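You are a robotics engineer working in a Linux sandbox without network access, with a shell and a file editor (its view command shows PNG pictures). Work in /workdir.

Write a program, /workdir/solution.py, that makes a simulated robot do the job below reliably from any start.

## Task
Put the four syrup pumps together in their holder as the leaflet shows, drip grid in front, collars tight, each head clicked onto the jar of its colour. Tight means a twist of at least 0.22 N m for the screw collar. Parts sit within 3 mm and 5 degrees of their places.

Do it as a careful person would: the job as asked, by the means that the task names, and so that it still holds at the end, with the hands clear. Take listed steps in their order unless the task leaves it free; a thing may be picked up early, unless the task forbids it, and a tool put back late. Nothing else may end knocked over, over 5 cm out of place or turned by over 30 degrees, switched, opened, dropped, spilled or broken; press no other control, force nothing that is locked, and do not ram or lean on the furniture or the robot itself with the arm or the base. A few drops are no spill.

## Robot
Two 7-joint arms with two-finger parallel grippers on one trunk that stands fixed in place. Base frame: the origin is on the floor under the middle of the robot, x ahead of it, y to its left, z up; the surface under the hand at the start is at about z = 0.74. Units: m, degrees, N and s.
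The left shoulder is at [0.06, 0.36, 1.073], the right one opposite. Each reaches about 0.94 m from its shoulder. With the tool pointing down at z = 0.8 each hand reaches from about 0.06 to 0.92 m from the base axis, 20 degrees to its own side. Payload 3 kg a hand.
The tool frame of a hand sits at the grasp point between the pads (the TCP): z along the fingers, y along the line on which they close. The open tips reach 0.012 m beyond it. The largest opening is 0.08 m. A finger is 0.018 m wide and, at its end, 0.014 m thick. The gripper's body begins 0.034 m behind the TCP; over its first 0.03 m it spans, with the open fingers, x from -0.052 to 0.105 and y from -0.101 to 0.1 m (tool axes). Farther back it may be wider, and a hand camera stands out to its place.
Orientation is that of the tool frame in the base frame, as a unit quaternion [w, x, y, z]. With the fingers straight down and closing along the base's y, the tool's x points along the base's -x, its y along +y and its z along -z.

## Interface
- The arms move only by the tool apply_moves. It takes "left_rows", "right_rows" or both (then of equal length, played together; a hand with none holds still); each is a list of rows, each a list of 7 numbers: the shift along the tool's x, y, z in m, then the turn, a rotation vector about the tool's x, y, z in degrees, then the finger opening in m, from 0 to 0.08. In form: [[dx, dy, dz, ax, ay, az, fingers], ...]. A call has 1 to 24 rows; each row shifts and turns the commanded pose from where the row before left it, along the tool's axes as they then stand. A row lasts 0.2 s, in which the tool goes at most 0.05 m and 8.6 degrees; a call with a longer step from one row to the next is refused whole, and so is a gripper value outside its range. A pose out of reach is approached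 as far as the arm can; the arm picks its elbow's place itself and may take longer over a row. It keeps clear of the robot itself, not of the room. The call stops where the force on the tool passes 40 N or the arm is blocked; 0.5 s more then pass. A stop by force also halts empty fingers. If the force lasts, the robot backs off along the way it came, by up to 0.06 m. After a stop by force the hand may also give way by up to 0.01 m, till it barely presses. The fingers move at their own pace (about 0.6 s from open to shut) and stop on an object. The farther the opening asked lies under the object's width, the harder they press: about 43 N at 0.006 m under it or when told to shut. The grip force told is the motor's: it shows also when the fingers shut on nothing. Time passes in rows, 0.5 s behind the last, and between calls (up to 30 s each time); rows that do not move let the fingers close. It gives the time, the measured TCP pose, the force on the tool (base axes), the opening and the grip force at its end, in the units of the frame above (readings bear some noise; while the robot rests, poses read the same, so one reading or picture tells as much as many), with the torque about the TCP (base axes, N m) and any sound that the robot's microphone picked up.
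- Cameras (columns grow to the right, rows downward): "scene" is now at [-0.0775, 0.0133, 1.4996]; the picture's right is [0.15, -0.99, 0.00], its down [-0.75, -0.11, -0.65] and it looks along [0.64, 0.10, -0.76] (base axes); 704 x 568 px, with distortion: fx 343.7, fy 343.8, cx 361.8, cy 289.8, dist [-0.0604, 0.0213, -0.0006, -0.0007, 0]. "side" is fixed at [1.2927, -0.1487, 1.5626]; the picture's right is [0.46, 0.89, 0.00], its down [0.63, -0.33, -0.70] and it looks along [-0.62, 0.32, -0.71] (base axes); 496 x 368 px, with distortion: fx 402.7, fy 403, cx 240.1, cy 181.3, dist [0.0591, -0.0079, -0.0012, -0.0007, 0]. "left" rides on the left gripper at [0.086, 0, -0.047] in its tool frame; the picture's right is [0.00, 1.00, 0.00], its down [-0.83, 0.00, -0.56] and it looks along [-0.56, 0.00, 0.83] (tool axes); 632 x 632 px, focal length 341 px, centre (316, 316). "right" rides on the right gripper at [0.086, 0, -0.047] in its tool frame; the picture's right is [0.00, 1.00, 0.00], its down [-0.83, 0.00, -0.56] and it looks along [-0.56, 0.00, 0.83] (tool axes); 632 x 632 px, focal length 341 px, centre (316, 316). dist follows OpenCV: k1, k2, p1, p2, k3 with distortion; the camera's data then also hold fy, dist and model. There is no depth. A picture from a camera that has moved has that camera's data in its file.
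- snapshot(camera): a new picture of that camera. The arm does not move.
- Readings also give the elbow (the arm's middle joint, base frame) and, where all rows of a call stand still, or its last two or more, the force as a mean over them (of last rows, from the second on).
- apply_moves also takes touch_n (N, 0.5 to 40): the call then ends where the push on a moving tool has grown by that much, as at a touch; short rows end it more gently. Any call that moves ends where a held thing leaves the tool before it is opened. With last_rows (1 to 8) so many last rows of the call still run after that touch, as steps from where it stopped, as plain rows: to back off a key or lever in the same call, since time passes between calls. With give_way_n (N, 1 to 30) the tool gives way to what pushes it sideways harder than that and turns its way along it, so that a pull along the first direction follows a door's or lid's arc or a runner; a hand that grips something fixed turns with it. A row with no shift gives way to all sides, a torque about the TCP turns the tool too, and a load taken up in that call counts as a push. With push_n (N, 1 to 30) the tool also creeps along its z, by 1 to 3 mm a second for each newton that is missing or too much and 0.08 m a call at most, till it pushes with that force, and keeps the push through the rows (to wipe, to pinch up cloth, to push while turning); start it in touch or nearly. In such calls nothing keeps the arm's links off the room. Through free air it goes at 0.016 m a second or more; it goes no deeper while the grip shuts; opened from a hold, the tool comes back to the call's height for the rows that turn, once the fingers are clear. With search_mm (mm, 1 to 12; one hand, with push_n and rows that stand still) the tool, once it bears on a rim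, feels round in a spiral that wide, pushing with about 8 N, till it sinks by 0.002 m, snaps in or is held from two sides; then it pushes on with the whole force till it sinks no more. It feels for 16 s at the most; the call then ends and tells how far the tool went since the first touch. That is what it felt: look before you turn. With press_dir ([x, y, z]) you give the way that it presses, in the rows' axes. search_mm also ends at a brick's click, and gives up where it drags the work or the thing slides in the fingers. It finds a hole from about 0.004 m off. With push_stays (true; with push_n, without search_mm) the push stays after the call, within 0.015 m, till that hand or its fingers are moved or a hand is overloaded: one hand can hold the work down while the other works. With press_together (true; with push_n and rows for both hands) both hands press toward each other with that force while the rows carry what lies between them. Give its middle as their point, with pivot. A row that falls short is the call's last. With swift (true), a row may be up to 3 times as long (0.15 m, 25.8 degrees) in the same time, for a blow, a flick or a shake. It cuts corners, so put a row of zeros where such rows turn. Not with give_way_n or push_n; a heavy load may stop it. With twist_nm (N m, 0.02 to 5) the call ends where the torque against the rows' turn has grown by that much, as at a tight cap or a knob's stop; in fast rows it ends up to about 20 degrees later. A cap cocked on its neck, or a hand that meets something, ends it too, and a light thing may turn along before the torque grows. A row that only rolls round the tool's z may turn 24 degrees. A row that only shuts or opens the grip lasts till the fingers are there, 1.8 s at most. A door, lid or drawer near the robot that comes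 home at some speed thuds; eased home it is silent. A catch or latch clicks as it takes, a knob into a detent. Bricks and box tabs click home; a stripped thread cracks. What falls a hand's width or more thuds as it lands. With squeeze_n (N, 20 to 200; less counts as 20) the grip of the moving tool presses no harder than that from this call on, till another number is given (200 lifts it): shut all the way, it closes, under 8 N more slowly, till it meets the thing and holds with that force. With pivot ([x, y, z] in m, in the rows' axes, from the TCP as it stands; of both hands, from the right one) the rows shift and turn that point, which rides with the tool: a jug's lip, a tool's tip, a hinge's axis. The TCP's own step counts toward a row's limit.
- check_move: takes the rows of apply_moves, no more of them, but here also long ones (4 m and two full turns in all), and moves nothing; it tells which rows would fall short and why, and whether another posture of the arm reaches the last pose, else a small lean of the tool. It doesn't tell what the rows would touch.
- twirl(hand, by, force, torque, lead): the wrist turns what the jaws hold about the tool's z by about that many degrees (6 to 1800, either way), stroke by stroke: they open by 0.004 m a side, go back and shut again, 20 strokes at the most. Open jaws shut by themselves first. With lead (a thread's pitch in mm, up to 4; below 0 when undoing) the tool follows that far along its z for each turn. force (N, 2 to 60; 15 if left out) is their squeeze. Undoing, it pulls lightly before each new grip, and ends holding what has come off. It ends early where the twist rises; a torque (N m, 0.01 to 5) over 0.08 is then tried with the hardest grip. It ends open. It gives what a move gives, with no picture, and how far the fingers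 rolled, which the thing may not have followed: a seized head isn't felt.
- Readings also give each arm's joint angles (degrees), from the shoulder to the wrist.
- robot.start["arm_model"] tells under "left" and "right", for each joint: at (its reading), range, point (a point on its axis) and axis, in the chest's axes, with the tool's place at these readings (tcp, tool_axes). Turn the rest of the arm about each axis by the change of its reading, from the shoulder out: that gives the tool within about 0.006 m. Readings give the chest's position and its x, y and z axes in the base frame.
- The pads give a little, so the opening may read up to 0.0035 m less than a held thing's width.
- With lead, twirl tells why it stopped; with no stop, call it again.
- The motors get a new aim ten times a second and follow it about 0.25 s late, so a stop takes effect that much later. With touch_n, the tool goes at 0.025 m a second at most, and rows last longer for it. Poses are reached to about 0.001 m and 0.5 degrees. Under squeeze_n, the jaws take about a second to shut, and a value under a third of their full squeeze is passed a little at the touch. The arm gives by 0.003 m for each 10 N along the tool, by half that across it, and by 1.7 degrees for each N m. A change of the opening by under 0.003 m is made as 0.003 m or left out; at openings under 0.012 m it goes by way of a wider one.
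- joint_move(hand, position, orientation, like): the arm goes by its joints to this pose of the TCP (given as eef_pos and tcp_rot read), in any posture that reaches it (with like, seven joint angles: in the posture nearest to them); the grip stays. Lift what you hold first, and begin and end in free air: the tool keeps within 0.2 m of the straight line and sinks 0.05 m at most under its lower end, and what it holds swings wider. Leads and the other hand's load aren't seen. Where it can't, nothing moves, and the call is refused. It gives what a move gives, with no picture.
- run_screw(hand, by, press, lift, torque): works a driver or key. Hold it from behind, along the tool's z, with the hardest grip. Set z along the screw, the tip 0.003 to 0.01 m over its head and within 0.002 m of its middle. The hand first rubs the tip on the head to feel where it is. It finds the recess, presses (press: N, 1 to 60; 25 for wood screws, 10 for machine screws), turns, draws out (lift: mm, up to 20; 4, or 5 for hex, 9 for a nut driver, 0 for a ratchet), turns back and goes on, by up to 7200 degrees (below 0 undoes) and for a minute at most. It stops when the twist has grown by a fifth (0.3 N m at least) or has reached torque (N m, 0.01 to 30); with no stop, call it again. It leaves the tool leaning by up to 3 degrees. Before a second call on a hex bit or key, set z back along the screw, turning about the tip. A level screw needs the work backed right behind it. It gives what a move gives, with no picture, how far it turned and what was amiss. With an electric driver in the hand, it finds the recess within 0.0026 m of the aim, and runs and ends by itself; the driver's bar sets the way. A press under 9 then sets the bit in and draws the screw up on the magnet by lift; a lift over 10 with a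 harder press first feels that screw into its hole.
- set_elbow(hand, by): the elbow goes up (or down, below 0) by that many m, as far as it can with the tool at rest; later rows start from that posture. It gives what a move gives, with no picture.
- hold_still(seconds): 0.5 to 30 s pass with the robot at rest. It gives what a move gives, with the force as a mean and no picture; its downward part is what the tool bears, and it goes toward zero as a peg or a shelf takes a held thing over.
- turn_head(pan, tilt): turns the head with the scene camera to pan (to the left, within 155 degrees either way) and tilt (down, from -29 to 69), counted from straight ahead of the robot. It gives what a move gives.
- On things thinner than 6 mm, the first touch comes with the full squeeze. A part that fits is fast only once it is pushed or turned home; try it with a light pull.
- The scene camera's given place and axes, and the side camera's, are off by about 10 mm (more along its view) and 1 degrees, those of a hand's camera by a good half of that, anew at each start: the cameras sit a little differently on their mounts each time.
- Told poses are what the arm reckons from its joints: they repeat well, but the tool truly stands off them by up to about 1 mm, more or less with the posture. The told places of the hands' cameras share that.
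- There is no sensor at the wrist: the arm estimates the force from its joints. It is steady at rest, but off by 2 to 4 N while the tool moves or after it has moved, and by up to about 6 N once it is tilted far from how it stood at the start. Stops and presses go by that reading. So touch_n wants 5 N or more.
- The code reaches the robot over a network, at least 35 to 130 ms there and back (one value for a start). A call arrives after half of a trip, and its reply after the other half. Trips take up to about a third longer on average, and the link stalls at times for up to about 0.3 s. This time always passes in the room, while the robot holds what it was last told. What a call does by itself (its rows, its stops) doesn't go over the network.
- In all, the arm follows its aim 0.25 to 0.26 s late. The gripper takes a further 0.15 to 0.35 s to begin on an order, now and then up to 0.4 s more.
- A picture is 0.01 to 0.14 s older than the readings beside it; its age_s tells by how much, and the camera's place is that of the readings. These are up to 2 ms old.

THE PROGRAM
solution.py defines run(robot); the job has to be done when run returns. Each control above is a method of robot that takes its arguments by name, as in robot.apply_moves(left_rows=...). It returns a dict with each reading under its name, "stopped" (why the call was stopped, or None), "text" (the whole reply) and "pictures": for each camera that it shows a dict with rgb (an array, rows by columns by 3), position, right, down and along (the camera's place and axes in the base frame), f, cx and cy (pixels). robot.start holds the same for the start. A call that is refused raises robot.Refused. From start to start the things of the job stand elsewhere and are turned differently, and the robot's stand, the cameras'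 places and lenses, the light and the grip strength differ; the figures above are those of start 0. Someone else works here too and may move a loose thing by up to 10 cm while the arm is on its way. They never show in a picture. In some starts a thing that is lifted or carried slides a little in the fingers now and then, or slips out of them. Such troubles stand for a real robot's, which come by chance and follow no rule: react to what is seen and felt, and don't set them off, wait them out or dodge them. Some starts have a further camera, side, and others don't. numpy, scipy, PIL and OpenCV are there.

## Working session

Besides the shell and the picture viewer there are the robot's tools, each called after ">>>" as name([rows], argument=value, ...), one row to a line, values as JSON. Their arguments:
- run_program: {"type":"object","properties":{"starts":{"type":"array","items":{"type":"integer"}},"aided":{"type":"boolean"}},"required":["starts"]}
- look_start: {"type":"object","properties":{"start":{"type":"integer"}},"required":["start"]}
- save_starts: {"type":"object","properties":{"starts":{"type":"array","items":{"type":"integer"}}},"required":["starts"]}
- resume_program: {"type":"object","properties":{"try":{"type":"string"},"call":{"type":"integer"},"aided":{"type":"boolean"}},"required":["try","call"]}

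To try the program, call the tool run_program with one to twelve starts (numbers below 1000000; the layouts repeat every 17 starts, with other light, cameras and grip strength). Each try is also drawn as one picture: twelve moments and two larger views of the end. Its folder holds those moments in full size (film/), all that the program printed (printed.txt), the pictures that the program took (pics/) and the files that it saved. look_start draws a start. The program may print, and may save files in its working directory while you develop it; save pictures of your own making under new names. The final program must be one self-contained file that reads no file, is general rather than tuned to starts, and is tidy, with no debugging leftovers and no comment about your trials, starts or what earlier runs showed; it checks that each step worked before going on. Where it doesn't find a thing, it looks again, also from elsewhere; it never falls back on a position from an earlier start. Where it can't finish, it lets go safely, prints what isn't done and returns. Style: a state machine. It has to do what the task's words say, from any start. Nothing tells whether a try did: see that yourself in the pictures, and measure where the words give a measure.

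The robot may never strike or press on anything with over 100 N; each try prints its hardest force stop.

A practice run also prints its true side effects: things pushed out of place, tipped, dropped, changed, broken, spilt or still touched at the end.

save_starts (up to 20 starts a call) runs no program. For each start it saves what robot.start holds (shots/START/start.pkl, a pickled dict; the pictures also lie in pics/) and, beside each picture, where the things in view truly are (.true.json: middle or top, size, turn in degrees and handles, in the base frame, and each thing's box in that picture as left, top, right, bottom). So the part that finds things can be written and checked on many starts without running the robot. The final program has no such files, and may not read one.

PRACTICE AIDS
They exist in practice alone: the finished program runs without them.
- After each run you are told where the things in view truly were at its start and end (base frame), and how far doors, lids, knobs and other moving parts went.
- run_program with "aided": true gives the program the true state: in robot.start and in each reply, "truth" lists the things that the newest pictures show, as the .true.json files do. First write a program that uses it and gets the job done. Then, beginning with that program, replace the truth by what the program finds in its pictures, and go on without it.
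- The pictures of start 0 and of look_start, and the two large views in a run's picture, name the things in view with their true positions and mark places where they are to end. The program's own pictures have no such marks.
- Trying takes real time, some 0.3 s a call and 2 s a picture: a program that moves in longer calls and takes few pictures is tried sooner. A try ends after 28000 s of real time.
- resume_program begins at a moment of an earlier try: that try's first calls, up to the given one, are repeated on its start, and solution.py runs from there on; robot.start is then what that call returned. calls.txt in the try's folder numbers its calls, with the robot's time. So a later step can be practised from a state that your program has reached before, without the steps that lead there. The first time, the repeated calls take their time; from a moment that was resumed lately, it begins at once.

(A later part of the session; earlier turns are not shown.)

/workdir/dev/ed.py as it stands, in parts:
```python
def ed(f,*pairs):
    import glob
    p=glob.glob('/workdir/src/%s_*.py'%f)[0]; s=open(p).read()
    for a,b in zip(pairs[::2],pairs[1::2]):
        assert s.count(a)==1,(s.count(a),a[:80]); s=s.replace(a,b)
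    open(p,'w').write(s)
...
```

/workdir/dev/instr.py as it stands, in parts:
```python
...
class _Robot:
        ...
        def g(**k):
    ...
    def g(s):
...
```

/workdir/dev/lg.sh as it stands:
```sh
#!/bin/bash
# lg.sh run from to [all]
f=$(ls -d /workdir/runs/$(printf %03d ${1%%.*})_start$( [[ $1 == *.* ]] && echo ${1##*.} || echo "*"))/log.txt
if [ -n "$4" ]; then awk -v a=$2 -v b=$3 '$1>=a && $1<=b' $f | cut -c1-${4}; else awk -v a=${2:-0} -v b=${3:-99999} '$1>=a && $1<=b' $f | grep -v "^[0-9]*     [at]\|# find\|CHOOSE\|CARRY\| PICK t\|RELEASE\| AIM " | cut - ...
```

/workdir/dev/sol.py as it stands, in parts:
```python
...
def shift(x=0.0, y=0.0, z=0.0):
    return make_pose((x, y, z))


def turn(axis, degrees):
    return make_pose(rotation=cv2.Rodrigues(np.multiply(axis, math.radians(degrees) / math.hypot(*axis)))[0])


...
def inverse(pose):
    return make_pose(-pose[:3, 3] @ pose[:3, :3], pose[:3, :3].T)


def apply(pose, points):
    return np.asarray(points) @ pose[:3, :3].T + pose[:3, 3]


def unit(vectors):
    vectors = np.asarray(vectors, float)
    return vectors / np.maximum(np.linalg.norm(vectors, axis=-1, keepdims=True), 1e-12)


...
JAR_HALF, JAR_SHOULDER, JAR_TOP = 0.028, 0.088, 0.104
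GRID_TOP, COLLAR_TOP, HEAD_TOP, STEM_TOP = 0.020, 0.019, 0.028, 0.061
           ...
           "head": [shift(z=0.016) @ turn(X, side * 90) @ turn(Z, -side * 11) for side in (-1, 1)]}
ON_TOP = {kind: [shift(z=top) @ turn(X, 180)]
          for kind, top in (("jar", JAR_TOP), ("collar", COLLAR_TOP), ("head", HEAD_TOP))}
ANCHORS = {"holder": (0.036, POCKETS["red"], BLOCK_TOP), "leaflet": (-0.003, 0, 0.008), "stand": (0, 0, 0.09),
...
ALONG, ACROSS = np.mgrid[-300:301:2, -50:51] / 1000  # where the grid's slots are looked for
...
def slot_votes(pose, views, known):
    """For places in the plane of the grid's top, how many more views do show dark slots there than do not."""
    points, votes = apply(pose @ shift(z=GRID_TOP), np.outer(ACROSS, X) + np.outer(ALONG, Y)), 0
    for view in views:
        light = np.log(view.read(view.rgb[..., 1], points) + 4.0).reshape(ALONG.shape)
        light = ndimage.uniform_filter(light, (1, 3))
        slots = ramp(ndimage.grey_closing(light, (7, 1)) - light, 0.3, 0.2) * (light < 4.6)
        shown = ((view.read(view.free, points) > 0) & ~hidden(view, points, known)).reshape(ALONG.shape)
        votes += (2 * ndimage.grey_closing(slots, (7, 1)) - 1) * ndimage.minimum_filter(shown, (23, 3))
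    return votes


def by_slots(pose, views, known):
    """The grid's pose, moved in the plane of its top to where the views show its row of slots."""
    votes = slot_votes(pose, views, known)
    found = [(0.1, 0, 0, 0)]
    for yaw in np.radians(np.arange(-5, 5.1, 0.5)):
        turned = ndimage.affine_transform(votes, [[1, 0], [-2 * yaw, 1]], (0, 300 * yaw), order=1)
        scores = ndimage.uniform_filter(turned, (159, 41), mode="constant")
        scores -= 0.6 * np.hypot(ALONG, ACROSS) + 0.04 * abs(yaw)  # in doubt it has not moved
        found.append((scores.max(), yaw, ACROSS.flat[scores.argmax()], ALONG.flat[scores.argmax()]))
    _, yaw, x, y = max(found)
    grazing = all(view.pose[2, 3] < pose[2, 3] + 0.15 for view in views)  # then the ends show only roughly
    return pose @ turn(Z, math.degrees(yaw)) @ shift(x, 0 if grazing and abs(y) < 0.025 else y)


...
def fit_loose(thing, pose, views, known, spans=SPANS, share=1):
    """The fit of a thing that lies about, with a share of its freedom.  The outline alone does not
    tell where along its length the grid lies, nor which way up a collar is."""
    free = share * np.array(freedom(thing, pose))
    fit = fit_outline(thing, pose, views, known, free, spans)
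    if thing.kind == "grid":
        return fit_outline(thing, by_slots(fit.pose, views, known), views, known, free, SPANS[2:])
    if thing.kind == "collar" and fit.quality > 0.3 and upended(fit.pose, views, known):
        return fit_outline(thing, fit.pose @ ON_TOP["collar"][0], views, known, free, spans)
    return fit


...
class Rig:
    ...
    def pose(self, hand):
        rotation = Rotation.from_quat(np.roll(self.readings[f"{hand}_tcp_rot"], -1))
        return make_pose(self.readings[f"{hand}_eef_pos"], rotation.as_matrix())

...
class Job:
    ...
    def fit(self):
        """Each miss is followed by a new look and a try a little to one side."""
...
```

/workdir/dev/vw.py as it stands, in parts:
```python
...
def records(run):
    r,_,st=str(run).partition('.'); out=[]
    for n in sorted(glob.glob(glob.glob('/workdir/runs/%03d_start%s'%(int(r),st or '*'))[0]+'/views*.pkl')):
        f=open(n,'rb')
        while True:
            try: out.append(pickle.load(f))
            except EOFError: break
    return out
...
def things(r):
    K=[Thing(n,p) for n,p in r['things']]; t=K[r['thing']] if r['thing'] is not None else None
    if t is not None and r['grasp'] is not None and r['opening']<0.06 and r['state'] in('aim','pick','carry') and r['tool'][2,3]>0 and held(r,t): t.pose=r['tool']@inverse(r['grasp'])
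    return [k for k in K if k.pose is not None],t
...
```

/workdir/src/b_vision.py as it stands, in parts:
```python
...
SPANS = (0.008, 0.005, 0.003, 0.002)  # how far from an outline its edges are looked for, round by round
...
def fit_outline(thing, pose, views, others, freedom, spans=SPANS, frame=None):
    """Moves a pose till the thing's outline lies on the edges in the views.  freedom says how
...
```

```bash
cd /workdir/src; cat a_geometry.py; cat ../dev/instr.py
```

```text
"""Assembles four syrup pumps in their holder, in the order of the leaflet.

The hand cameras are calibrated on a survey of the table.  Every thing is found by fitting its
outline to the pictures.  A planner chooses hand, grasp and way from these poses, and a state
machine (class Job) fits one part after the other and checks each before it goes on.
Units are m, N and degrees.  A pose is a 4 x 4 matrix, in the base frame unless said otherwise.
"""
import bisect
import contextlib
import copy
import enum
import functools
import itertools
import math
from dataclasses import dataclass, field, replace

import cv2
import numpy as np
from scipy import ndimage
from scipy.optimize import least_squares
from scipy.spatial import ConvexHull, KDTree
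from scipy.spatial.transform import Rotation

HANDS = ("left", "right")
FLAVOURS = ("red", "yellow", "green", "purple")  # the pockets from left to right, seen from the front
TABLE_Z = 0.74
X, Y, Z = np.eye(3)


# ---------------------------------------------------------------- poses

def make_pose(position=(0, 0, 0), rotation=np.eye(3)):
    pose = np.eye(4)
    pose[:3, :3], pose[:3, 3] = rotation, position
    return pose


def shift(x=0.0, y=0.0, z=0.0):
    return make_pose((x, y, z))


def turn(axis, degrees):
    return make_pose(rotation=cv2.Rodrigues(np.multiply(axis, math.radians(degrees) / math.hypot(*axis)))[0])


def twist(values):
    """The pose for a shift and a rotation vector in radians."""
    return make_pose(values[:3], Rotation.from_rotvec(values[3:]).as_matrix())


def at_height(pose, height):
    return shift(z=height - pose[2, 3]) @ pose


def inverse(pose):
    return make_pose(-pose[:3, 3] @ pose[:3, :3], pose[:3, :3].T)


def apply(pose, points):
    return np.asarray(points) @ pose[:3, :3].T + pose[:3, 3]


def unit(vectors):
    vectors = np.asarray(vectors, float)
    return vectors / np.maximum(np.linalg.norm(vectors, axis=-1, keepdims=True), 1e-12)


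def distance(a, b):
    return float(np.linalg.norm(a[:3, 3] - b[:3, 3]))


def angle(a, b):
    cosine = (np.trace(a[:3, :3].T @ b[:3, :3]) - 1) / 2
    return math.degrees(math.acos(np.clip(cosine, -1, 1)))


def alike(a, b, length, degrees):
    return distance(a, b) < length and angle(a, b) < degrees


def lean(pose):
    """How far the pose's z axis leans from straight up."""
    return math.degrees(math.acos(np.clip(pose[2, 2], -1, 1)))


def heading(vector):
    return math.degrees(math.atan2(vector[1], vector[0]))


def blend(a, b, shares):
    """Poses on the straight way from a to b."""
    shares = np.asarray(shares, float)[:, None]
    rotation = Rotation.from_matrix(a[:3, :3].T @ b[:3, :3]).as_rotvec()
    poses = np.tile(np.eye(4), (len(shares), 1, 1))
    poses[:, :3, :3] = a[:3, :3] @ Rotation.from_rotvec(shares * rotation).as_matrix()
    poses[:, :3, 3] = a[:3, 3] + shares * (b[:3, 3] - a[:3, 3])
    return poses


def downward(position, yaw=0.0, pitch=0.0):
    """A tool pose with the fingers down.  At yaw 0 the camera is on the robot's side and a
    positive pitch points the fingers ahead."""
    return make_pose(position) @ turn(Z, yaw) @ turn(Y, 180 - pitch)


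# ---------------------------------------------------------------- shapes

class Solid:
    """A convex piece.  Only pieces with a colour are looked for in pictures."""

    def __init__(self, corners, colour=None):
        self.corners, self.colour = np.array(corners, float), colour
        self.low, self.high = self.corners.min(0), self.corners.max(0)
        self.marking = self.high[2] - self.low[2] < 0.0005  # it stands for a patch on another piece
        size = np.linalg.norm(self.high - self.low)
        hull = ConvexHull(self.corners)
        self.planes = np.unique(hull.equations.round(6), axis=0)
        self.edges = self._sample_edges(hull, np.clip(size / 50, 0.002, 0.008))
        self.cloud = self._sample_faces(hull, np.clip(size / 50, 0.004, 0.010))

    @staticmethod
    def _sample_edges(hull, spacing):
        """Rows of point, direction and the normals of the two faces that meet there."""
        rows, normals = [], hull.equations[:, :3]
        for face, neighbours in enumerate(hull.neighbors):
            for corner, other in enumerate(neighbours):
                if other > face and normals[face] @ normals[other] < 0.9999:
                    a, b = hull.points[np.delete(hull.simplices[face], corner)]
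                    count = max(1, round(np.linalg.norm(b - a) / spacing))
                    rows += [(a + (b - a) * (k + 0.5) / count, unit(b - a), normals[face], normals[other])
                             for k in range(count)]
        return np.array(rows)

    @staticmethod
    def _sample_faces(hull, spacing):
        points = [hull.points]
        for triangle in hull.points[hull.simplices]:
            count = math.ceil(np.linalg.norm(triangle - np.roll(triangle, 1, 0), axis=1).max() / spacing * 1.5)
            i, j = np.triu_indices(count + 1)
            points.append(np.c_[i, j - i, count - j] / count @ triangle)
        points = np.vstack(points)
        first = np.unique(np.round(points / spacing), axis=0, return_index=True)[1]
        return points[np.union1d(first, np.arange(len(hull.points)))]

    def depth(self, points):
        """About how far the points lie inside; below 0 outside."""
        return -(points @ self.planes[:, :3].T + self.planes[:, 3]).max(1)

    def entry(self, eye, points):
        """Where the rays from the eye (0) through the points (1) enter; infinite if they miss."""
        rate = (points - eye) @ self.planes[:, :3].T
        cross = -(self.planes[:, :3] @ eye + self.planes[:, 3]) / np.where(abs(rate) < 1e-12, 1e-12, rate)
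        enter = np.where(rate < 0, cross, 0).max(1)
        return np.where(enter < np.where(rate >= 0, cross, np.inf).min(1), enter, np.inf)


def box(xs, ys, zs, colour=None):
    return Solid(list(itertools.product(xs, ys, zs)), colour)


def lathe(profile, colour=None):
    """A round piece about z, from pairs of height and radius."""
    angles = np.radians(np.arange(0, 360, 15))
    return Solid([(r * 1.004 * math.cos(a), r * 1.004 * math.sin(a), z) for z, r in profile for a in angles], colour)


class Shape:
    """A union of solids."""

    def __init__(self, *solids):
        self.solids = solids
        self.corners = np.vstack([solid.corners for solid in solids])
        self.cloud = np.vstack([solid.cloud for solid in solids])
        self.middle = (self.corners.min(0) + self.corners.max(0)) / 2
        self.radius = np.linalg.norm(self.corners - self.middle, axis=1).max()

    def depth(self, points):
        return np.max([solid.depth(points) for solid in self.solids], axis=0)

    def height(self, pose):
        """How far the lowest point is above the table."""
        return apply(pose, self.corners)[:, 2].min() - TABLE_Z

    def scatter(self, least, most):
        """Points near the surface that lie between two depths."""
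        chance = np.random.default_rng(0)
        solids = [solid for solid in self.solids if not solid.marking and solid.colour != "metal"]
        skin = np.vstack([chance.choice(part, 300) for solid in solids for part in (solid.cloud, solid.corners)])
        points = skin + chance.uniform(-0.012, 0.012, skin.shape)
        depth = self.depth(points)
        return chance.permutation(points[(least < depth) & (depth < most)])[:110]


# The holder's origin is on the table under the middle of the pockets; its x points to the front.
POCKETS = dict(zip(FLAVOURS, (-0.135, -0.045, 0.045, 0.135)))
FLOOR, BLOCK_TOP, TRAY_MIDDLE = 0.004, 0.032, 0.071
JAR_HALF, JAR_SHOULDER, JAR_TOP = 0.028, 0.088, 0.104
GRID_TOP, COLLAR_TOP, HEAD_TOP, STEM_TOP = 0.020, 0.019, 0.028, 0.061


def holder_shape():
    half = 0.029
    ribs = [-0.18, *(y + side * half for y in POCKETS.values() for side in (-1, 1)), 0.18]
    return Shape(
        box((-0.037, 0.101), (-0.18, 0.18), (0, FLOOR)),
        box((-0.037, -half), (-0.18, 0.18), (0, BLOCK_TOP)), box((half, 0.043), (-0.18, 0.18), (0, BLOCK_TOP)),
        *(box((-half, half), ribs[k:k + 2], (0, BLOCK_TOP)) for k in range(0, len(ribs), 2)),
        box((0.097, 0.101), (-0.18, 0.18), (0, 0.012)),
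        *(box((0.043, 0.097), (side * 0.166, side * 0.18), (0, 0.012)) for side in (-1, 1)),
        *(box((-0.01, 0.01), (side * 0.18, side * 0.2), (0, 0.007)) for side in (-1, 1)),
        *(box((0.0295, 0.042), (y - half, y + half), (BLOCK_TOP, BLOCK_TOP + 0.0003), colour)
          for colour, y in POCKETS.items()))


def jar_shape(colour):
    a, b = JAR_HALF, JAR_HALF - 0.0028
    rings = [(b, b, 0), (a, b, 0.0028), (b, a, 0.0028), (a, b, 0.085), (b, a, 0.085), (b, b, JAR_SHOULDER)]
    corners = [(i * x, j * y, z) for x, y, z in rings for i in (-1, 1) for j in (-1, 1)]
    return Shape(Solid(corners, colour), lathe([(JAR_SHOULDER, 0.0155), (JAR_TOP, 0.0155)], colour))


def head_shape(colour):
    return Shape(lathe([(0, 0.016), (0.025, 0.016), (HEAD_TOP, 0.013)], colour),
                 box((0.014, 0.0595), (-0.0042, 0.0042), (0.0165, 0.0245), colour),
                 box((0.052, 0.0595), (-0.004, 0.004), (0.010, 0.017), colour))


# Origins: a pump body's in the middle of its chamber, with z toward the stem; the leaflet's in
# the middle of its lower edge; all others' in the middle of their foot.
SHAPES = {
    "holder": holder_shape(),
    "stand": Shape(box((-0.065, 0.065), (-0.065, 0.065), (0, 0.098), "blue")),
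    "leaflet": Shape(Solid([(x, y, z) for y in (-0.21, 0.21) for x, z in ((0, 0.003), (-0.15, 0.263), (-0.153, 0.26))],
                           "white"),
                     Solid([(x, y, z) for y in (-0.205, 0.205) for x, z in ((-0.004, 0), (-0.15, 0.25), (-0.16, 0))])),
    "grid": Shape(Solid([(i * x, j * y, z) for i in (-1, 1) for j in (-1, 1) for x, y, z in
                         ((0.025, 0.165, 0), (0.025, 0.165, 0.018), (0.023, 0.163, GRID_TOP))], "black")),
    "collar": Shape(lathe([(0, 0.022), (0.0175, 0.022)], "black"),
                    lathe([(0.0175, 0.022), (COLLAR_TOP, 0.0205)], "metal"),
                    lathe([(COLLAR_TOP, 0.0094), (COLLAR_TOP + 0.0001, 0.0094)], "black")),
    "body": Shape(lathe([(-0.027, 0.004), (-0.015, 0.011), (0.015, 0.011)], "white"),
                  lathe([(-0.0765, 0.003), (-0.074, 0.004), (-0.027, 0.004)], "white"),
                  lathe([(0.015, 0.016), (0.018, 0.016)], "white"), lathe([(0.018, 0.009), (0.033, 0.009)], "white"),
                  lathe([(0.033, 0.0057), (STEM_TOP, 0.0057)], "metal")),
    "open pads": Shape(*(box((-0.0095, 0.0083), (side * 0.0403, side * 0.0496), (-0.0041, 0.0112), "black")
                         for side in (-1, 1))),
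    **{f"{colour} jar": jar_shape(colour) for colour in FLAVOURS},
    **{f"{colour} head": head_shape(colour) for colour in FLAVOURS},
}


@dataclass(eq=False)
class Thing:
    name: str
    pose: np.ndarray = None  # None while its place is not known

    @property
    def shape(self):
        return SHAPES[self.name]

    @property
    def kind(self):
        return self.name.split()[-1]

    @property
    def middle(self):
        return apply(self.pose, self.shape.middle)


# Boxes in the tool frame, as their lowest and highest corners.
HAND_BOXES = [((-0.023, -0.102, -0.100), (0.023, 0.102, -0.034)),  # palm
              ((-0.027, -0.102, -0.100), (0.027, 0.102, -0.060)),
              ((-0.053, -0.019, -0.100), (-0.023, 0.019, -0.045)),  # plug
              ((0.070, -0.017, -0.095), (0.109, 0.017, -0.044)),  # camera
              ((0.023, -0.017, -0.104), (0.080, 0.017, -0.070)),  # camera bracket
              ((-0.046, -0.046, -0.210), (0.046, 0.046, -0.100)),  # last link
              ((-0.030, -0.095, -0.155), (0.030, 0.095, -0.100))]


def finger_boxes(opening):
    steps = ((0.009, 0.015, 0.004, 0.012), (0.009, 0.018, -0.008, 0.004), (0.0105, 0.0195, -0.013, -0.008),
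             (0.0105, 0.022, -0.022, -0.013), (0.0105, 0.0265, -0.036, -0.022))  # half width, thickness, top, bottom
    return [((-half, near, top), (half, near + thick, bottom))
            for half, thick, top, bottom in steps for near in (opening / 2, -opening / 2 - thick)]


# ================= development instrumentation
import pickle as _pk, time as _tm, base64 as _b64, zlib as _zl
np.set_printoptions(precision=4, suppress=True, linewidth=200)
MAXS=9; MAXT=4500
class _Dev: surveys=0; t0=_tm.time(); calls=0; log=open('log.txt','w'); views=[]; state=''; states={}; truth={}
def L(*a): print(_Dev.calls,*a,file=_Dev.log,flush=True)
class _Robot:
    def __init__(s,r): s._r=r; s.start=r.start; s.Refused=r.Refused
    def __getattr__(s,n):
        f=getattr(s._r,n)
        def g(**k):
            r=f(**k); _Dev.calls+=1
            if n=='snapshot':
                p=dict(r['pictures'][k['camera']]); p['rgb']=cv2.imencode('.jpg',p['rgb'],[cv2.IMWRITE_JPEG_QUALITY,97,cv2.IMWRITE_JPEG_SAMPLING_FACTOR,cv2.IMWRITE_JPEG_SAMPLING_FACTOR_444])[1]
                j=_Dev.job; h=k['camera']
                _pk.dump(dict(call=_Dev.calls,state=_Dev.state,hand=h,pic=p,tool=j.rig.pose(h),opening=j.rig.opening(h),truth=r.get('truth'),mounts=dict(j.rig.cameras),
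                   things=[(t.name,t.pose) for t in j.things],thing=j.things.index(j.move.thing) if j.move else None,grasp=j.move.grasp.pose if j.move and j.move.grasp else None),_Dev.vf); _Dev.vf.flush(); _Dev.vf=_Dev.vf if _Dev.vf.tell()<3e7 else open('views%05d.pkl'%_Dev.calls,'wb')
                _Dev.truth=r.get('truth')
            elif n not in('hold_still','check_move'):
                hs=[h for h in HANDS if h+'_rows' in k or k.get('hand')==h]
                if len(hs)==1:
                    h=hs[0]; heard=[l[:90] for l in r['text'].split('\n') if l.startswith(('heard','fingers rolled','note','short')) or 'stopped' in l and 'None' not in l]
                    L('   ',n[:5],h[0],len(k.get(h+'_rows',[])),'T%s'%k.get('touch_n','') if 'touch_n' in k else '',r[h+'_eef_pos'],r[h+'_force'],r[h+'_opening'],[round(a) for a in r[h+'_joint angles']],*heard)
            return r
        return g
def _tp(t):
    n=t['name']; c=np.array(t['centre']); yaw=t['yaw']; COL={'straw':'red','pinea':'yellow','mint ':'green','grape':'purple'}
    if 'jar' in n: return COL[n[:5]]+' jar',c
    if 'head' in n: return n.split()[0]+' head',c
    return next((k for k in ('collar','grid','body') if k in n),n),c
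_fo=fit_outline
def fit_outline(thing,pose,views,others,freedom,*a,**k):
    f=_fo(thing,pose,views,others,freedom,*a,**k)
    import sys; who=sys._getframe(1).f_code.co_name; fr_=sys._getframe(1)
    while fr_.f_code.co_name in("fit_loose","any_way_round","<listcomp>"): fr_=fr_.f_back
    who=fr_.f_code.co_name; who='check_load' if who.startswith('<') and sys._getframe(2).f_code.co_name=='check_load' else who
    if who in('sight','sits','check_load','aim') or who=='watch' and f.count>20 and f.quality<0.35:
        fr=k.get('frame'); fr=make_pose(apply(pose,thing.shape.middle)) if fr is None else fr; d=inverse(fr)@f.pose@inverse(pose)@fr
        m=apply(f.pose,thing.shape.middle); e=[c-m for n,c in map(_tp,_Dev.truth or []) if n==thing.name]
        L('  #',who,thing.name,'q%.2f n%d'%(f.quality,f.count),(d[:3,3]*1e3).round(1),Rotation.from_matrix(d[:3,:3]).as_rotvec(True).round(1),'err %s'%(min(e,key=np.linalg.norm)*1e3).round(1) if e else '')
    return f
_find=find
def find(volume,name,*a):
    r=_find(volume,name,*a); L('  # find',name,[(round(f.quality,2),*f.pose[:3,3].round(3).tolist(),round(lean(f.pose))) for f in r]); return r
def _wrap(name):
    f=getattr(Job,name)
    def g(s):
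        _Dev.state=name; m=s.move; t0=_tm.process_time()
        d={k:v for k,v in s.__dict__.items() if k!='rig' and not callable(v)}; d['rig']=(s.rig.cameras,s.rig.commanded,s.rig.fingers)
        _Dev.states[_Dev.calls,name]=_pk.dumps(_plain(d)); _pk.dump(_Dev.states,open('states.pkl','wb'))
        L(name.upper(),'t%.0f'%s.rig.readings['time'],*([m.hand,m.thing.name] if m and name!='choose' else []))
        try: r=f(s)
        except Trouble as e: L('!!! TROUBLE',e); raise
        if name=='choose' and s.move:
            m=s.move; t=m.poses[0]; L('  plan',r.name,m.hand,m.thing.name,t[:3,3].round(3),'lean%.0f c%.1f'%(180-lean(t),m.cost),*([(m.grasp.pose[:3,3]*1e3).round(),'skew%.0f'%angle(m.grasp.swing,np.eye(4)),s.placing.seat,'c%.1f'%s.placing.cost] if s.placing else []),'cpu%.0f'%(_tm.process_time()-t0))
        _Dev.surveys+=name=='survey'
        if _Dev.surveys>=MAXS and name=='survey' or _tm.time()-_Dev.t0>MAXT or STOP and STOP(s,name,r): print('dev stop'); return State.END
        return r
    setattr(Job,name,g)
def _plain(o,memo=None):
    memo={} if memo is None else memo
    if id(o) in memo: return memo[id(o)]
    if isinstance(o,(Thing,Move,Grasp,Arm)):
        r=memo[id(o)]={'__c':type(o).__name__}; r.update({k:_plain(v,memo) for k,v in o.__dict__.items()}); return r
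    if isinstance(o,dict): return {'__d':[(_plain(k,memo),_plain(v,memo)) for k,v in o.items()]}
    if isinstance(o,set): return {'__s':[_plain(v,memo) for v in o]}
    if isinstance(o,(list,tuple)): return type(o)(_plain(v,memo) for v in o)
    return o
def _unplain(o,memo):
    if isinstance(o,dict):
        if id(o) in memo: return memo[id(o)]
        if '__c' in o:
            r=memo[id(o)]=object.__new__(globals()[o['__c']]); r.__dict__.update({k:_unplain(v,memo) for k,v in o.items() if k!='__c'}); return r
        if '__s' in o: return {_unplain(v,memo) for v in o['__s']}
        return {_unplain(k,memo):_unplain(v,memo) for k,v in o['__d']}
    if isinstance(o,(list,tuple)): return type(o)(_unplain(v,memo) for v in o)
    return o
for _s in State:
    if _s is not State.END: _wrap(_s.name.lower())
STOP=None; RESUME=None; HOOK=None
def run(robot):
    robot=_Robot(robot); _Dev.vf=open('views.pkl','wb'); t0=_tm.time()
    if RESUME:
        _Dev.calls,first,blob=RESUME; j=_Dev.job=object.__new__(Job); d=_unplain(_pk.loads(_zl.decompress(_b64.b64decode(blob))),{})
        if 'left_eef_pos' not in robot.start: robot.start=robot._r.hold_still(seconds=0.5); _Dev.calls+=1
        mounts,cmd,fing=d.pop('rig'); j.__dict__.update({"replans":0,**d}); j.rig=Rig(robot); j.rig.cameras,j.rig.commanded,j.rig.fingers=mounts,cmd,fing
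        sv=j.survey
        def once(): del j.survey; return State[first.upper()]
        j.survey=once
    else: j=_Dev.job=Job(robot)
    if HOOK: HOOK(j)
    try: j.run()
    except Exception:
        import traceback; L(traceback.format_exc()); print('CRASH',traceback.format_exc()[-250:])
    print('calls',_Dev.calls,'t %.0f real %.0f cpu %.0f'%(j.rig.readings['time'],_tm.time()-t0,_tm.process_time()))
```

```bash
cd /workdir/dev; cp -r ../src src_run043b; cat ed.py; cat st.py; cat k2.py; cat g3.py; ./lg.sh 43.67 100 230 150 | head -50
```

```text
def ed(f,*pairs):
    import glob
    p=glob.glob('/workdir/src/%s_*.py'%f)[0]; s=open(p).read()
    for a,b in zip(pairs[::2],pairs[1::2]):
        assert s.count(a)==1,(s.count(a),a[:80]); s=s.replace(a,b)
    open(p,'w').write(s)
def between(f,a,b,new):
    import glob
    p=glob.glob('/workdir/src/%s_*.py'%f)[0]; s=open(p).read(); assert s.count(a)==1,(s.count(a),a); i=s.index(a); j=s.index(b,i+1) if b else len(s)
    open(p,'w').write(s[:i]+new+s[j:])
from vw import *
_s=open('/workdir/dev/instr.py').read(); exec(_s[_s.index('def _unplain'):_s.index('for _s in State')])
np.set_printoptions(precision=4,suppress=True,linewidth=170)
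def state(run,call,name):
    r,_,st=str(run).partition('.'); d=glob.glob('/workdir/runs/%03d_start%s'%(int(r),st or '*'))[0]
    S=pickle.load(open(d+'/states.pkl','rb')); j=object.__new__(Job); D=_unplain(pickle.loads(S[call,name]),{})
    j.rig=object.__new__(Rig); j.rig.cameras,j.rig.commanded,j.rig.fingers=D.pop('rig'); j.rig.pose=lambda h:j.rig.commanded[h]; j.__dict__.update(D); return j
from st import *
for run,a,b in [(s.split(',')[0],*map(int,s.split(',')[1:])) for s in sys.argv[1:]]:
    j=state(run,a,'survey'); V=[view(r) for r in records(run) if a<r['call']<=b]; lost=[t for t in j.things if t.pose is None]; t0=time.time()
    if 'G' in os.environ:
        g=next(t for t in j.things if t.kind=='grid'); g.pose=None; del j.seats[g]; lost=[g]
    _f=sol.find
    def find(vol,name,*a):
        r=_f(vol,name,*a); print('  find',name,[round(f.quality,2) for f in r]); return r
    sol.find=find; j.locate(V); sol.find=_f
    print(run,[(t.name,None if t.pose is None else (t.middle.round(3),round(lean(t.pose))),j.seats.get(t),t in j.seats and (inverse(j.seat_of(t))@t.pose)[:3,3]) for t in lost],round(time.time()-t0))
from vw import *
D=pickle.load(open('/workdir/ds/grids.pkl','rb')); line=''
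for run,r,ref,kind in D:
    if kind!='loose': continue
    v=view(r); K,t=things(r); O=[k for k in K if k is not t]
    res=[]
    for dx in (-0.006,0,0.006):
        f=fit_loose(t,ref@shift(dx),[v],O,SPANS,1/3); o=inverse(ref)@f.pose; res.append((f.quality,o[0,3]*1e3,o[1,3]*1e3))
    res=np.array(res); bad=abs(res[:,1:]).max()>2
    line+='%.2f '%res[1,0]
    if bad or res[1,0]<0.6: print(run,r['call'],res.round(2).tolist())
print(line, np.mean([float(x) for x in line.split()]))
114   # find green head [(0.93, 0.48, 0.034, 0.74, 0)]
114 CHOOSE t172
114   plan SLIDE right grid [ 0.734 -0.084  0.772] lean0 c3.5 cpu27
114 SLIDE t172 right grid
115     apply l 8  [0.5791, 0.56, 1.1307] [-2.6, -0.6, 1.5] 0.0801 [-18, -1, -3, 110, 0, 70, -21]
116     apply r 10  [0.7334, -0.0826, 0.8897] [-0.8, -0.5, -0.4] 0.0395 [-6, 51, 39, 80, -34, 61, 38]
117     set_e r 0  [0.733, -0.0818, 0.8904] [-0.8, -0.2, -1.6] 0.0395 [9, 45, 18, 81, -15, 56, 29]
119   # sight grid q0.49 n118 [-0.4 -1.4  0. ] [0.  0.  0.9] 
119   # sight grid q0.78 n118 [ 0.5 -2.7  0. ] [ 0.  0. -0.] 
120     apply r 23 T8 [0.7355, -0.0846, 0.8032] [-0.4, 0.9, -1.1] 0.0395 [10, 53, 16, 79, -16, 50, 30]
122   # sight grid q1.00 n47 [0.5 0.  0. ] [ 0.   0.  -0.2] 
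122   # sight grid q1.00 n47 [ 0.  0. -0.] [ 0.  0. -0.] 
123     apply r 4 T8 [0.735, -0.0842, 0.7877] [-0.8, 0.5, -0.7] 0.0395 [11, 55, 15, 79, -17, 48, 30]
124     apply r 21 T6 [0.7359, -0.0839, 0.7721] [-1.0, -0.1, 0.7] 0.0395 [11, 57, 14, 78, -17, 48, 30] stopped in row 20 (right hand): the force on th
125     apply r 14  [0.7524, -0.0834, 0.772] [-2.8, 0.3, 5.8] 0.0395 [12, 60, 14, 72, -16, 50, 29]
126     apply r 14  [0.7513, -0.0837, 0.887] [-0.7, 0.4, -1.0] 0.0395 [11, 48, 16, 75, -14, 59, 28]
128 CHOOSE t230
128   plan PICK right grid [ 0.751 -0.054  0.765] lean11 c2.9 [ 0. 30. 25.] skew0 tray c3.9 cpu3
128 PICK t230 right grid
129     apply r 2  [0.7513, -0.0836, 0.8893] [-0.5, 0.4, -1.4] 0.0636 [11, 48, 16, 75, -14, 59, 28]
130     apply r 13  [0.7494, -0.0541, 0.8902] [-0.4, -0.9, -0.5] 0.0636 [11, 52, 24, 70, -33, 65, -49]
132   # sight grid q0.88 n92 [-0.5  0.5  0. ] [0.  0.  0.1] 
132   # sight grid q0.89 n93 [-0.9 -2.1  0. ] [0.  0.  0.1] 
133     apply r 24 T8 [0.7478, -0.0512, 0.7948] [0.2, 0.7, 0.8] 0.0636 [12, 61, 22, 68, -37, 58, -46]
135   # sight grid q0.73 n83 [-0.   0.1  0. ] [0.  0.  0.3] 
135   # sight grid q0.68 n83 [ 0.2 -0.1  0. ] [0.  0.  0.7] 
136     apply r 8 T8 [0.7515, -0.0514, 0.7646] [-0.1, 0.6, -0.8] 0.0636 [13, 65, 21, 65, -37, 56, -46]
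137     apply r 1  [0.7514, -0.0514, 0.7647] [0.1, 0.7, -0.8] 0.0501 [13, 65, 21, 65, -37, 56, -46]
138     apply r 5  [0.749, -0.0521, 0.7947] [0.2, -0.3, -1.6] 0.0501 [12, 61, 22, 68, -36, 58, -47]
140   # check_load grid q0.82 n45 [ 0.1 -0.1  0.5] [-0.5 -0.1 -0. ] 
140   # check_load grid q0.80 n44 [ 0.1 -0.1  0.8] [-0.5 -0.1  0. ] 
140 CARRY t252 right grid
141     apply r 3  [0.7488, -0.0518, 0.8195] [-1.3, 0.3, -1.0] 0.0501 [12, 58, 22, 69, -36, 59, -47]
142     apply r 8  [0.6266, -0.028, 0.8196] [0.1, 0.2, -1.1] 0.0 [10, 42, 25, 99, -39, 49, -33] stopped in row 6 (right hand): the held thing left the
142 !!! TROUBLE the hand was stopped: stopped in row 6 (right hand): the held thing left the tool; the commanded pose is now the measured one
142 RECOVER t256 right grid
143     apply r 1  [0.6269, -0.0281, 0.8195] [0.2, -0.1, -1.3] 0.0 [10, 42, 25, 99, -39, 49, -33]
144     apply r 1  [0.6269, -0.0281, 0.8195] [0.3, -0.1, -1.3] 0.0636 [10, 42, 25, 99, -39, 49, -33]
145     apply r 9  [0.6238, -0.0283, 0.8896] [0.1, -0.1, -1.0] 0.0636 [8, 35, 28, 100, -34, 54, -36]
145 SURVEY t260
146     apply r 15  [0.5787, -0.5611, 1.1293] [0.4, -0.2, -0.3] 0.0636 [-27, -1, 6, 110, 0, 70, -22]
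183   # find grid [(0.89, 0.754, -0.072, 0.74, 0)]
183 CHOOSE t299
183   plan PICK right grid [ 0.754 -0.072  0.762] lean10 c2.7 [ 0.  0. 22.] skew0 tray c3.7 cpu3
183 PICK t299 right grid
184     apply l 8  [0.5798, 0.5605, 1.1292] [-0.8, -0.5, 0.0] 0.0801 [-24, 0, 3, 110, 0, 70, -21]
185     apply r 17  [0.7482, -0.0721, 0.8892] [-0.2, -0.1, -1.3] 0.0636 [-8, 52, 42, 83, -46, 53, -42]
186     set_e r 0  [0.7482, -0.0715, 0.8896] [-0.1, 1.5, -1.3] 0.0636 [9, 44, 18, 85, -23, 46, -53]
188   # sight grid q0.76 n93 [0.3 0.2 0. ] [ 0.  0. -0.] 
188   # sight grid q0.76 n93 [-0.   0.3 -0. ] [0. 0. 0.] 
```

```bash
cd /workdir/dev; cat > /tmp/e.py <<'EOF'
from ed import *
ed('d','''ON_TOP = {kind: [shift(z=top) @ turn(X, 180)]
          for kind, top in (("jar", JAR_TOP), ("collar", COLLAR_TOP), ("head", HEAD_TOP))}''',
'''ON_TOP = {kind: [shift(z=top) @ turn(X, 180)]
          for kind, top in (("grid", GRID_TOP), ("jar", JAR_TOP), ("collar", COLLAR_TOP), ("head", HEAD_TOP))}''',
'''    points, votes = apply(pose @ shift(z=GRID_TOP), np.outer(ACROSS, X) + np.outer(ALONG, Y)), 0
    for view in views:
''','''    top, votes = pose @ shift(z=GRID_TOP), np.zeros(ALONG.shape)
    points = apply(top, np.outer(ACROSS, X) + np.outer(ALONG, Y))
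    for view in (view for view in views if unit(apply(inverse(top), view.pose[:3, 3]))[2] > 0.2):
''',
'''    """The grid's pose, moved in the plane of its top to where the views show its row of slots."""
    votes = slot_votes(pose, views, known)
    found = [(0.1, 0, 0, 0)]
''','''    """How well the views show the grid's row of slots, and its pose moved in the plane of its top to there."""
    votes, found = slot_votes(pose, views, known), []
''',
'''    _, yaw, x, y = max(found)
''','''    score, yaw, x, y = max(found)
''',
'''    return pose @ turn(Z, math.degrees(yaw)) @ shift(x, 0 if grazing and abs(y) < 0.025 else y)
''','''    moved = pose @ turn(Z, math.degrees(yaw)) @ shift(x, 0 if grazing and abs(y) < 0.025 else y)
    return score, moved if score > 0.1 else pose
''',
'''    tell where along its length the grid lies, nor which way up a collar is."""''',
'''    tell where along its length the grid lies, nor which way up it or a collar is."""''',
'''        return fit_outline(thing, by_slots(fit.pose, views, known), views, known, free, SPANS[2:])
''','''        (score, pose), (rival, over) = (by_slots(fit.pose @ way, views, known) for way in (np.eye(4), *ON_TOP["grid"]))
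        return fit_outline(thing, over if rival > score + 0.05 else pose, views, known, free, SPANS[2:])
''')
EOF
python /tmp/e.py 2>&1 || PYTHONPATH=. python /tmp/e.py; cat vw.py | head -40; grep -n "def fit_outline" -A48 ../src/b_vision.py
```

```text
Traceback (most recent call last):
  File "/tmp/e.py", line 1, in <module>
    from ed import *
ModuleNotFoundError: No module named 'ed'
from off import *
def records(run):
    r,_,st=str(run).partition('.'); out=[]
    for n in sorted(glob.glob(glob.glob('/workdir/runs/%03d_start%s'%(int(r),st or '*'))[0]+'/views*.pkl')):
        f=open(n,'rb')
        while True:
            try: out.append(pickle.load(f))
            except EOFError: break
    return out
def view(r):
    p=dict(r['pic']); p['rgb']=cv2.imdecode(p['rgb'],1); return View(p,r['hand'],r['tool'],r['opening'],{h:m if isinstance(m,tuple) else (m,np.ones(3)) for h,m in r['mounts'].items()})
def things(r):
    K=[Thing(n,p) for n,p in r['things']]; t=K[r['thing']] if r['thing'] is not None else None
    if t is not None and r['grasp'] is not None and r['opening']<0.06 and r['state'] in('aim','pick','carry') and r['tool'][2,3]>0 and held(r,t): t.pose=r['tool']@inverse(r['grasp'])
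    return [k for k in K if k.pose is not None],t
def held(r,t): return r['state']=='aim' or r['opening']<{'body':0.0235,'jar':0.058,'collar':0.046,'head':0.034,'grid':0.052}[t.kind] and (t.kind!='body' or abs(r['opening']-0.0254)>0.002 and abs(r['opening']-0.017)>0.002)
if __name__=='__main__':
    R={r['call']:r for r in records(sys.argv[1])}; ims=[]; crop='c' in sys.argv; raw='r' in sys.argv
    for c in [int(a) for a in sys.argv[2:] if a.isdigit()]:
        r=R[c]; v=view(r); K,t=things(r)
        im=overlay(v,[] if raw else K,2,(t.middle,200)) if crop else cv2.resize(overlay(v,[] if raw else K),(480,480),interpolation=cv2.INTER_AREA)
        im=np.ascontiguousarray(im); cv2.putText(im,str(c),(4,18),0,.6,(255,255,0),2); ims.append(im)
    sheet(ims,3)
175:def fit_outline(thing, pose, views, others, freedom, spans=SPANS, frame=None):
176-    """Moves a pose till the thing's outline lies on the edges in the views.  freedom says how
177-    far it may go along and about the axes of frame (the base's, at the thing), in m and degrees."""
178-    frame = make_pose(apply(pose, thing.shape.middle)) if frame is None else frame
179-    scale = np.r_[freedom[:3], np.radians(freedom[3:])]
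180-    start, change = inverse(frame) @ pose, np.zeros(6)
181-    for span in spans:
182-        pose = frame @ twist(change * scale) @ start
183-        rows = []
184-        for view in views:
185-            points, outward, colours = outline(view, thing, pose, others)
186-            if len(points):
187-                lever = np.cross(points - apply(frame, change[:3] * scale[:3]), outward)
188-                rates = np.c_[outward @ frame[:3, :3], lever @ frame[:3, :3]] * scale
189-                rows.append(np.c_[rates, np.transpose(find_edges(view, points, outward, colours, span))])
190-        if not rows:
191-            return Fit(pose, 0.0, 0)
192-        rates, (offset, clarity, pixel) = np.vstack(rows)[:, :6], np.vstack(rows)[:, 6:].T
193-        noise, step = np.hypot(0.0004, 0.7 * pixel), np.zeros(6)
194-        for width in (span / 2, span / 4, span / 8, 0, 0):
195-            miss = offset - rates @ step
196-            weight = 0.1 * clarity / noise ** 2 / (1 + (miss / np.maximum(noise, width)) ** 2)
197-            step = np.linalg.solve((rates.T * weight) @ rates + np.eye(6), (rates.T * weight) @ offset - change)
198-        change += step
199-    found = (abs(offset - rates @ step) < 1.8 * noise) * ramp(clarity, 0.25, 0.3)
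200-    return Fit(frame @ twist(change * scale) @ start, float(found.mean()), len(found))
```

```bash
cd /workdir/dev; ls -d ../runs/* | wc -l; ls ../runs/*/views.pkl | sed 's/.*runs.//; s/.views.pkl//' | tr '\n' ' '; df -h /workdir | tail -1; cat > g7.py <<'EOF'
from vw import *
for run in sys.argv[1:]:
    R=records(run); sv=[r for r in R if r['state']=='survey']; nxt=[r for r in R if r['state']!='survey']
    if not nxt: continue
    first=nxt[0]; K,_=things(first); g=next((k for k in K if k.kind=='grid'),None)
    if g is None: continue
    O=[k for k in K if k is not g]
    V=[]
    for r in sv:
        if r['call']<first['call']: r['mounts']=first['mounts']; V.append(view(r))
    out=[by_slots(g.pose,V,O)[0]] if V else [9]
    cl=[]
    for r in nxt:
        if r['state'] in('pick','slide') and r['things'][r['thing']][0]=='grid':
            K,t=things(r)
            if t.pose[2,3]<0.745: cl.append((r['call'],round(by_slots(t.pose,[view(r)],[k for k in K if k is not t])[0],2)))
    print(run,'survey %.2f'%out[0],len(V),' '.join('%d:%.2f'%c for c in cl))
EOF
python g7.py $(ls -d ../runs/04[23]_* | sed 's/.*runs.0//; s/_start/./') 2>&1 | cut -c1-170
```

```text
144
022_start7 023_start7 024_start7 026_start0 026_start2 026_start5 027_start1 027_start10 027_start12 027_start13 027_start14 027_start15 027_start8 027_start9 028_start1 028_start10 028_start12 028_start13 028_start14 028_start15 028_start8 028_start9 029_start10 030_start10 031_start18 031_start20 031_start22 031_start23 031_start25 031_start32 032_start20 033_start36 033_start37 033_start38 033_start39 033_start41 033_start42 033_start43 034_start40 035_start41 036_start11 036_start3 037_start10 038_start20 038_start3 038_start37 039_start44 039_start45 039_start46 039_start47 039_start48 039_start49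 039_start50 039_start51 039_start52 039_start53 039_start54 039_start55 040_start20 040_start32 040_start37 040_start49 040_start53 040_start55 040_start6 040_start7 041_start15 041_start20 041_start32 041_start37 041_start49 041_start54 042_start44 042_start46 042_start49 042_start56 042_start57 042_start58 042_start59 042_start60 042_start61 042_start62 042_start64 042_start65 043_start44 043_start56 043_start57 043_start58 043_start59 043_start63 043_start65 043_start66 043_start67 043_start68 043_start69 043_start70 /dev/vda        252G  8.5G   73G  11% /
42.46 survey 10.69 18 65:1.00 68:0.64 74:0.99 78:0.81 81:0.70
42.49 survey 10.93 18 89:0.69 92:0.69
42.56 survey 10.36 18 134:0.78 137:0.73
42.57 survey 9.90 18 141:0.79 144:0.86 148:0.93 152:0.80
42.58 survey 11.03 18 88:0.79 91:0.75
42.59 survey 11.16 18 110:0.78 113:0.73
42.60 survey 10.29 18 137:1.00 140:0.63 146:0.99 150:0.81 153:0.73
42.61 survey 10.76 18 65:0.94 68:0.52 72:0.93 75:0.94 78:0.51 84:0.93 88:0.94 91:0.52 98:0.89 102:0.94 105:0.52 111:0.93 116:0.93 120:0.93
42.62 survey 11.04 18 110:0.77 114:0.72
42.64 survey 11.11 18 89:0.70 92:0.73
42.65 survey 11.60 18 88:0.96 91:0.41 97:0.63 121:0.42 124:0.38
43.44 survey 11.08 18 64:1.00 67:0.65 73:0.99 78:1.00 82:0.75
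43.56 survey 10.25 18 195:0.77 198:0.73
43.57 survey 9.93 18 141:0.80 144:0.74
43.58 survey 11.01 18 87:0.79 90:0.75
43.59 survey 11.17 18 111:0.78 114:0.73
43.63 survey 10.98 18 66:0.97 69:0.55 75:0.95 79:0.80 82:0.75
43.65 survey 11.55 18 88:0.96 91:0.53 97:0.93 101:0.77 104:0.72
43.66 survey 11.18 18 90:0.71 94:0.72
43.67 survey 11.17 18 119:0.99 122:0.59 128:0.97 132:0.79 135:0.65 188:-0.15 192:-0.14 251:-0.15 254:-0.14
43.68 survey 8.53 18 110:0.96 114:0.47 118:0.95 121:0.48
43.69 survey 10.39 18 85:0.71 88:0.70
```

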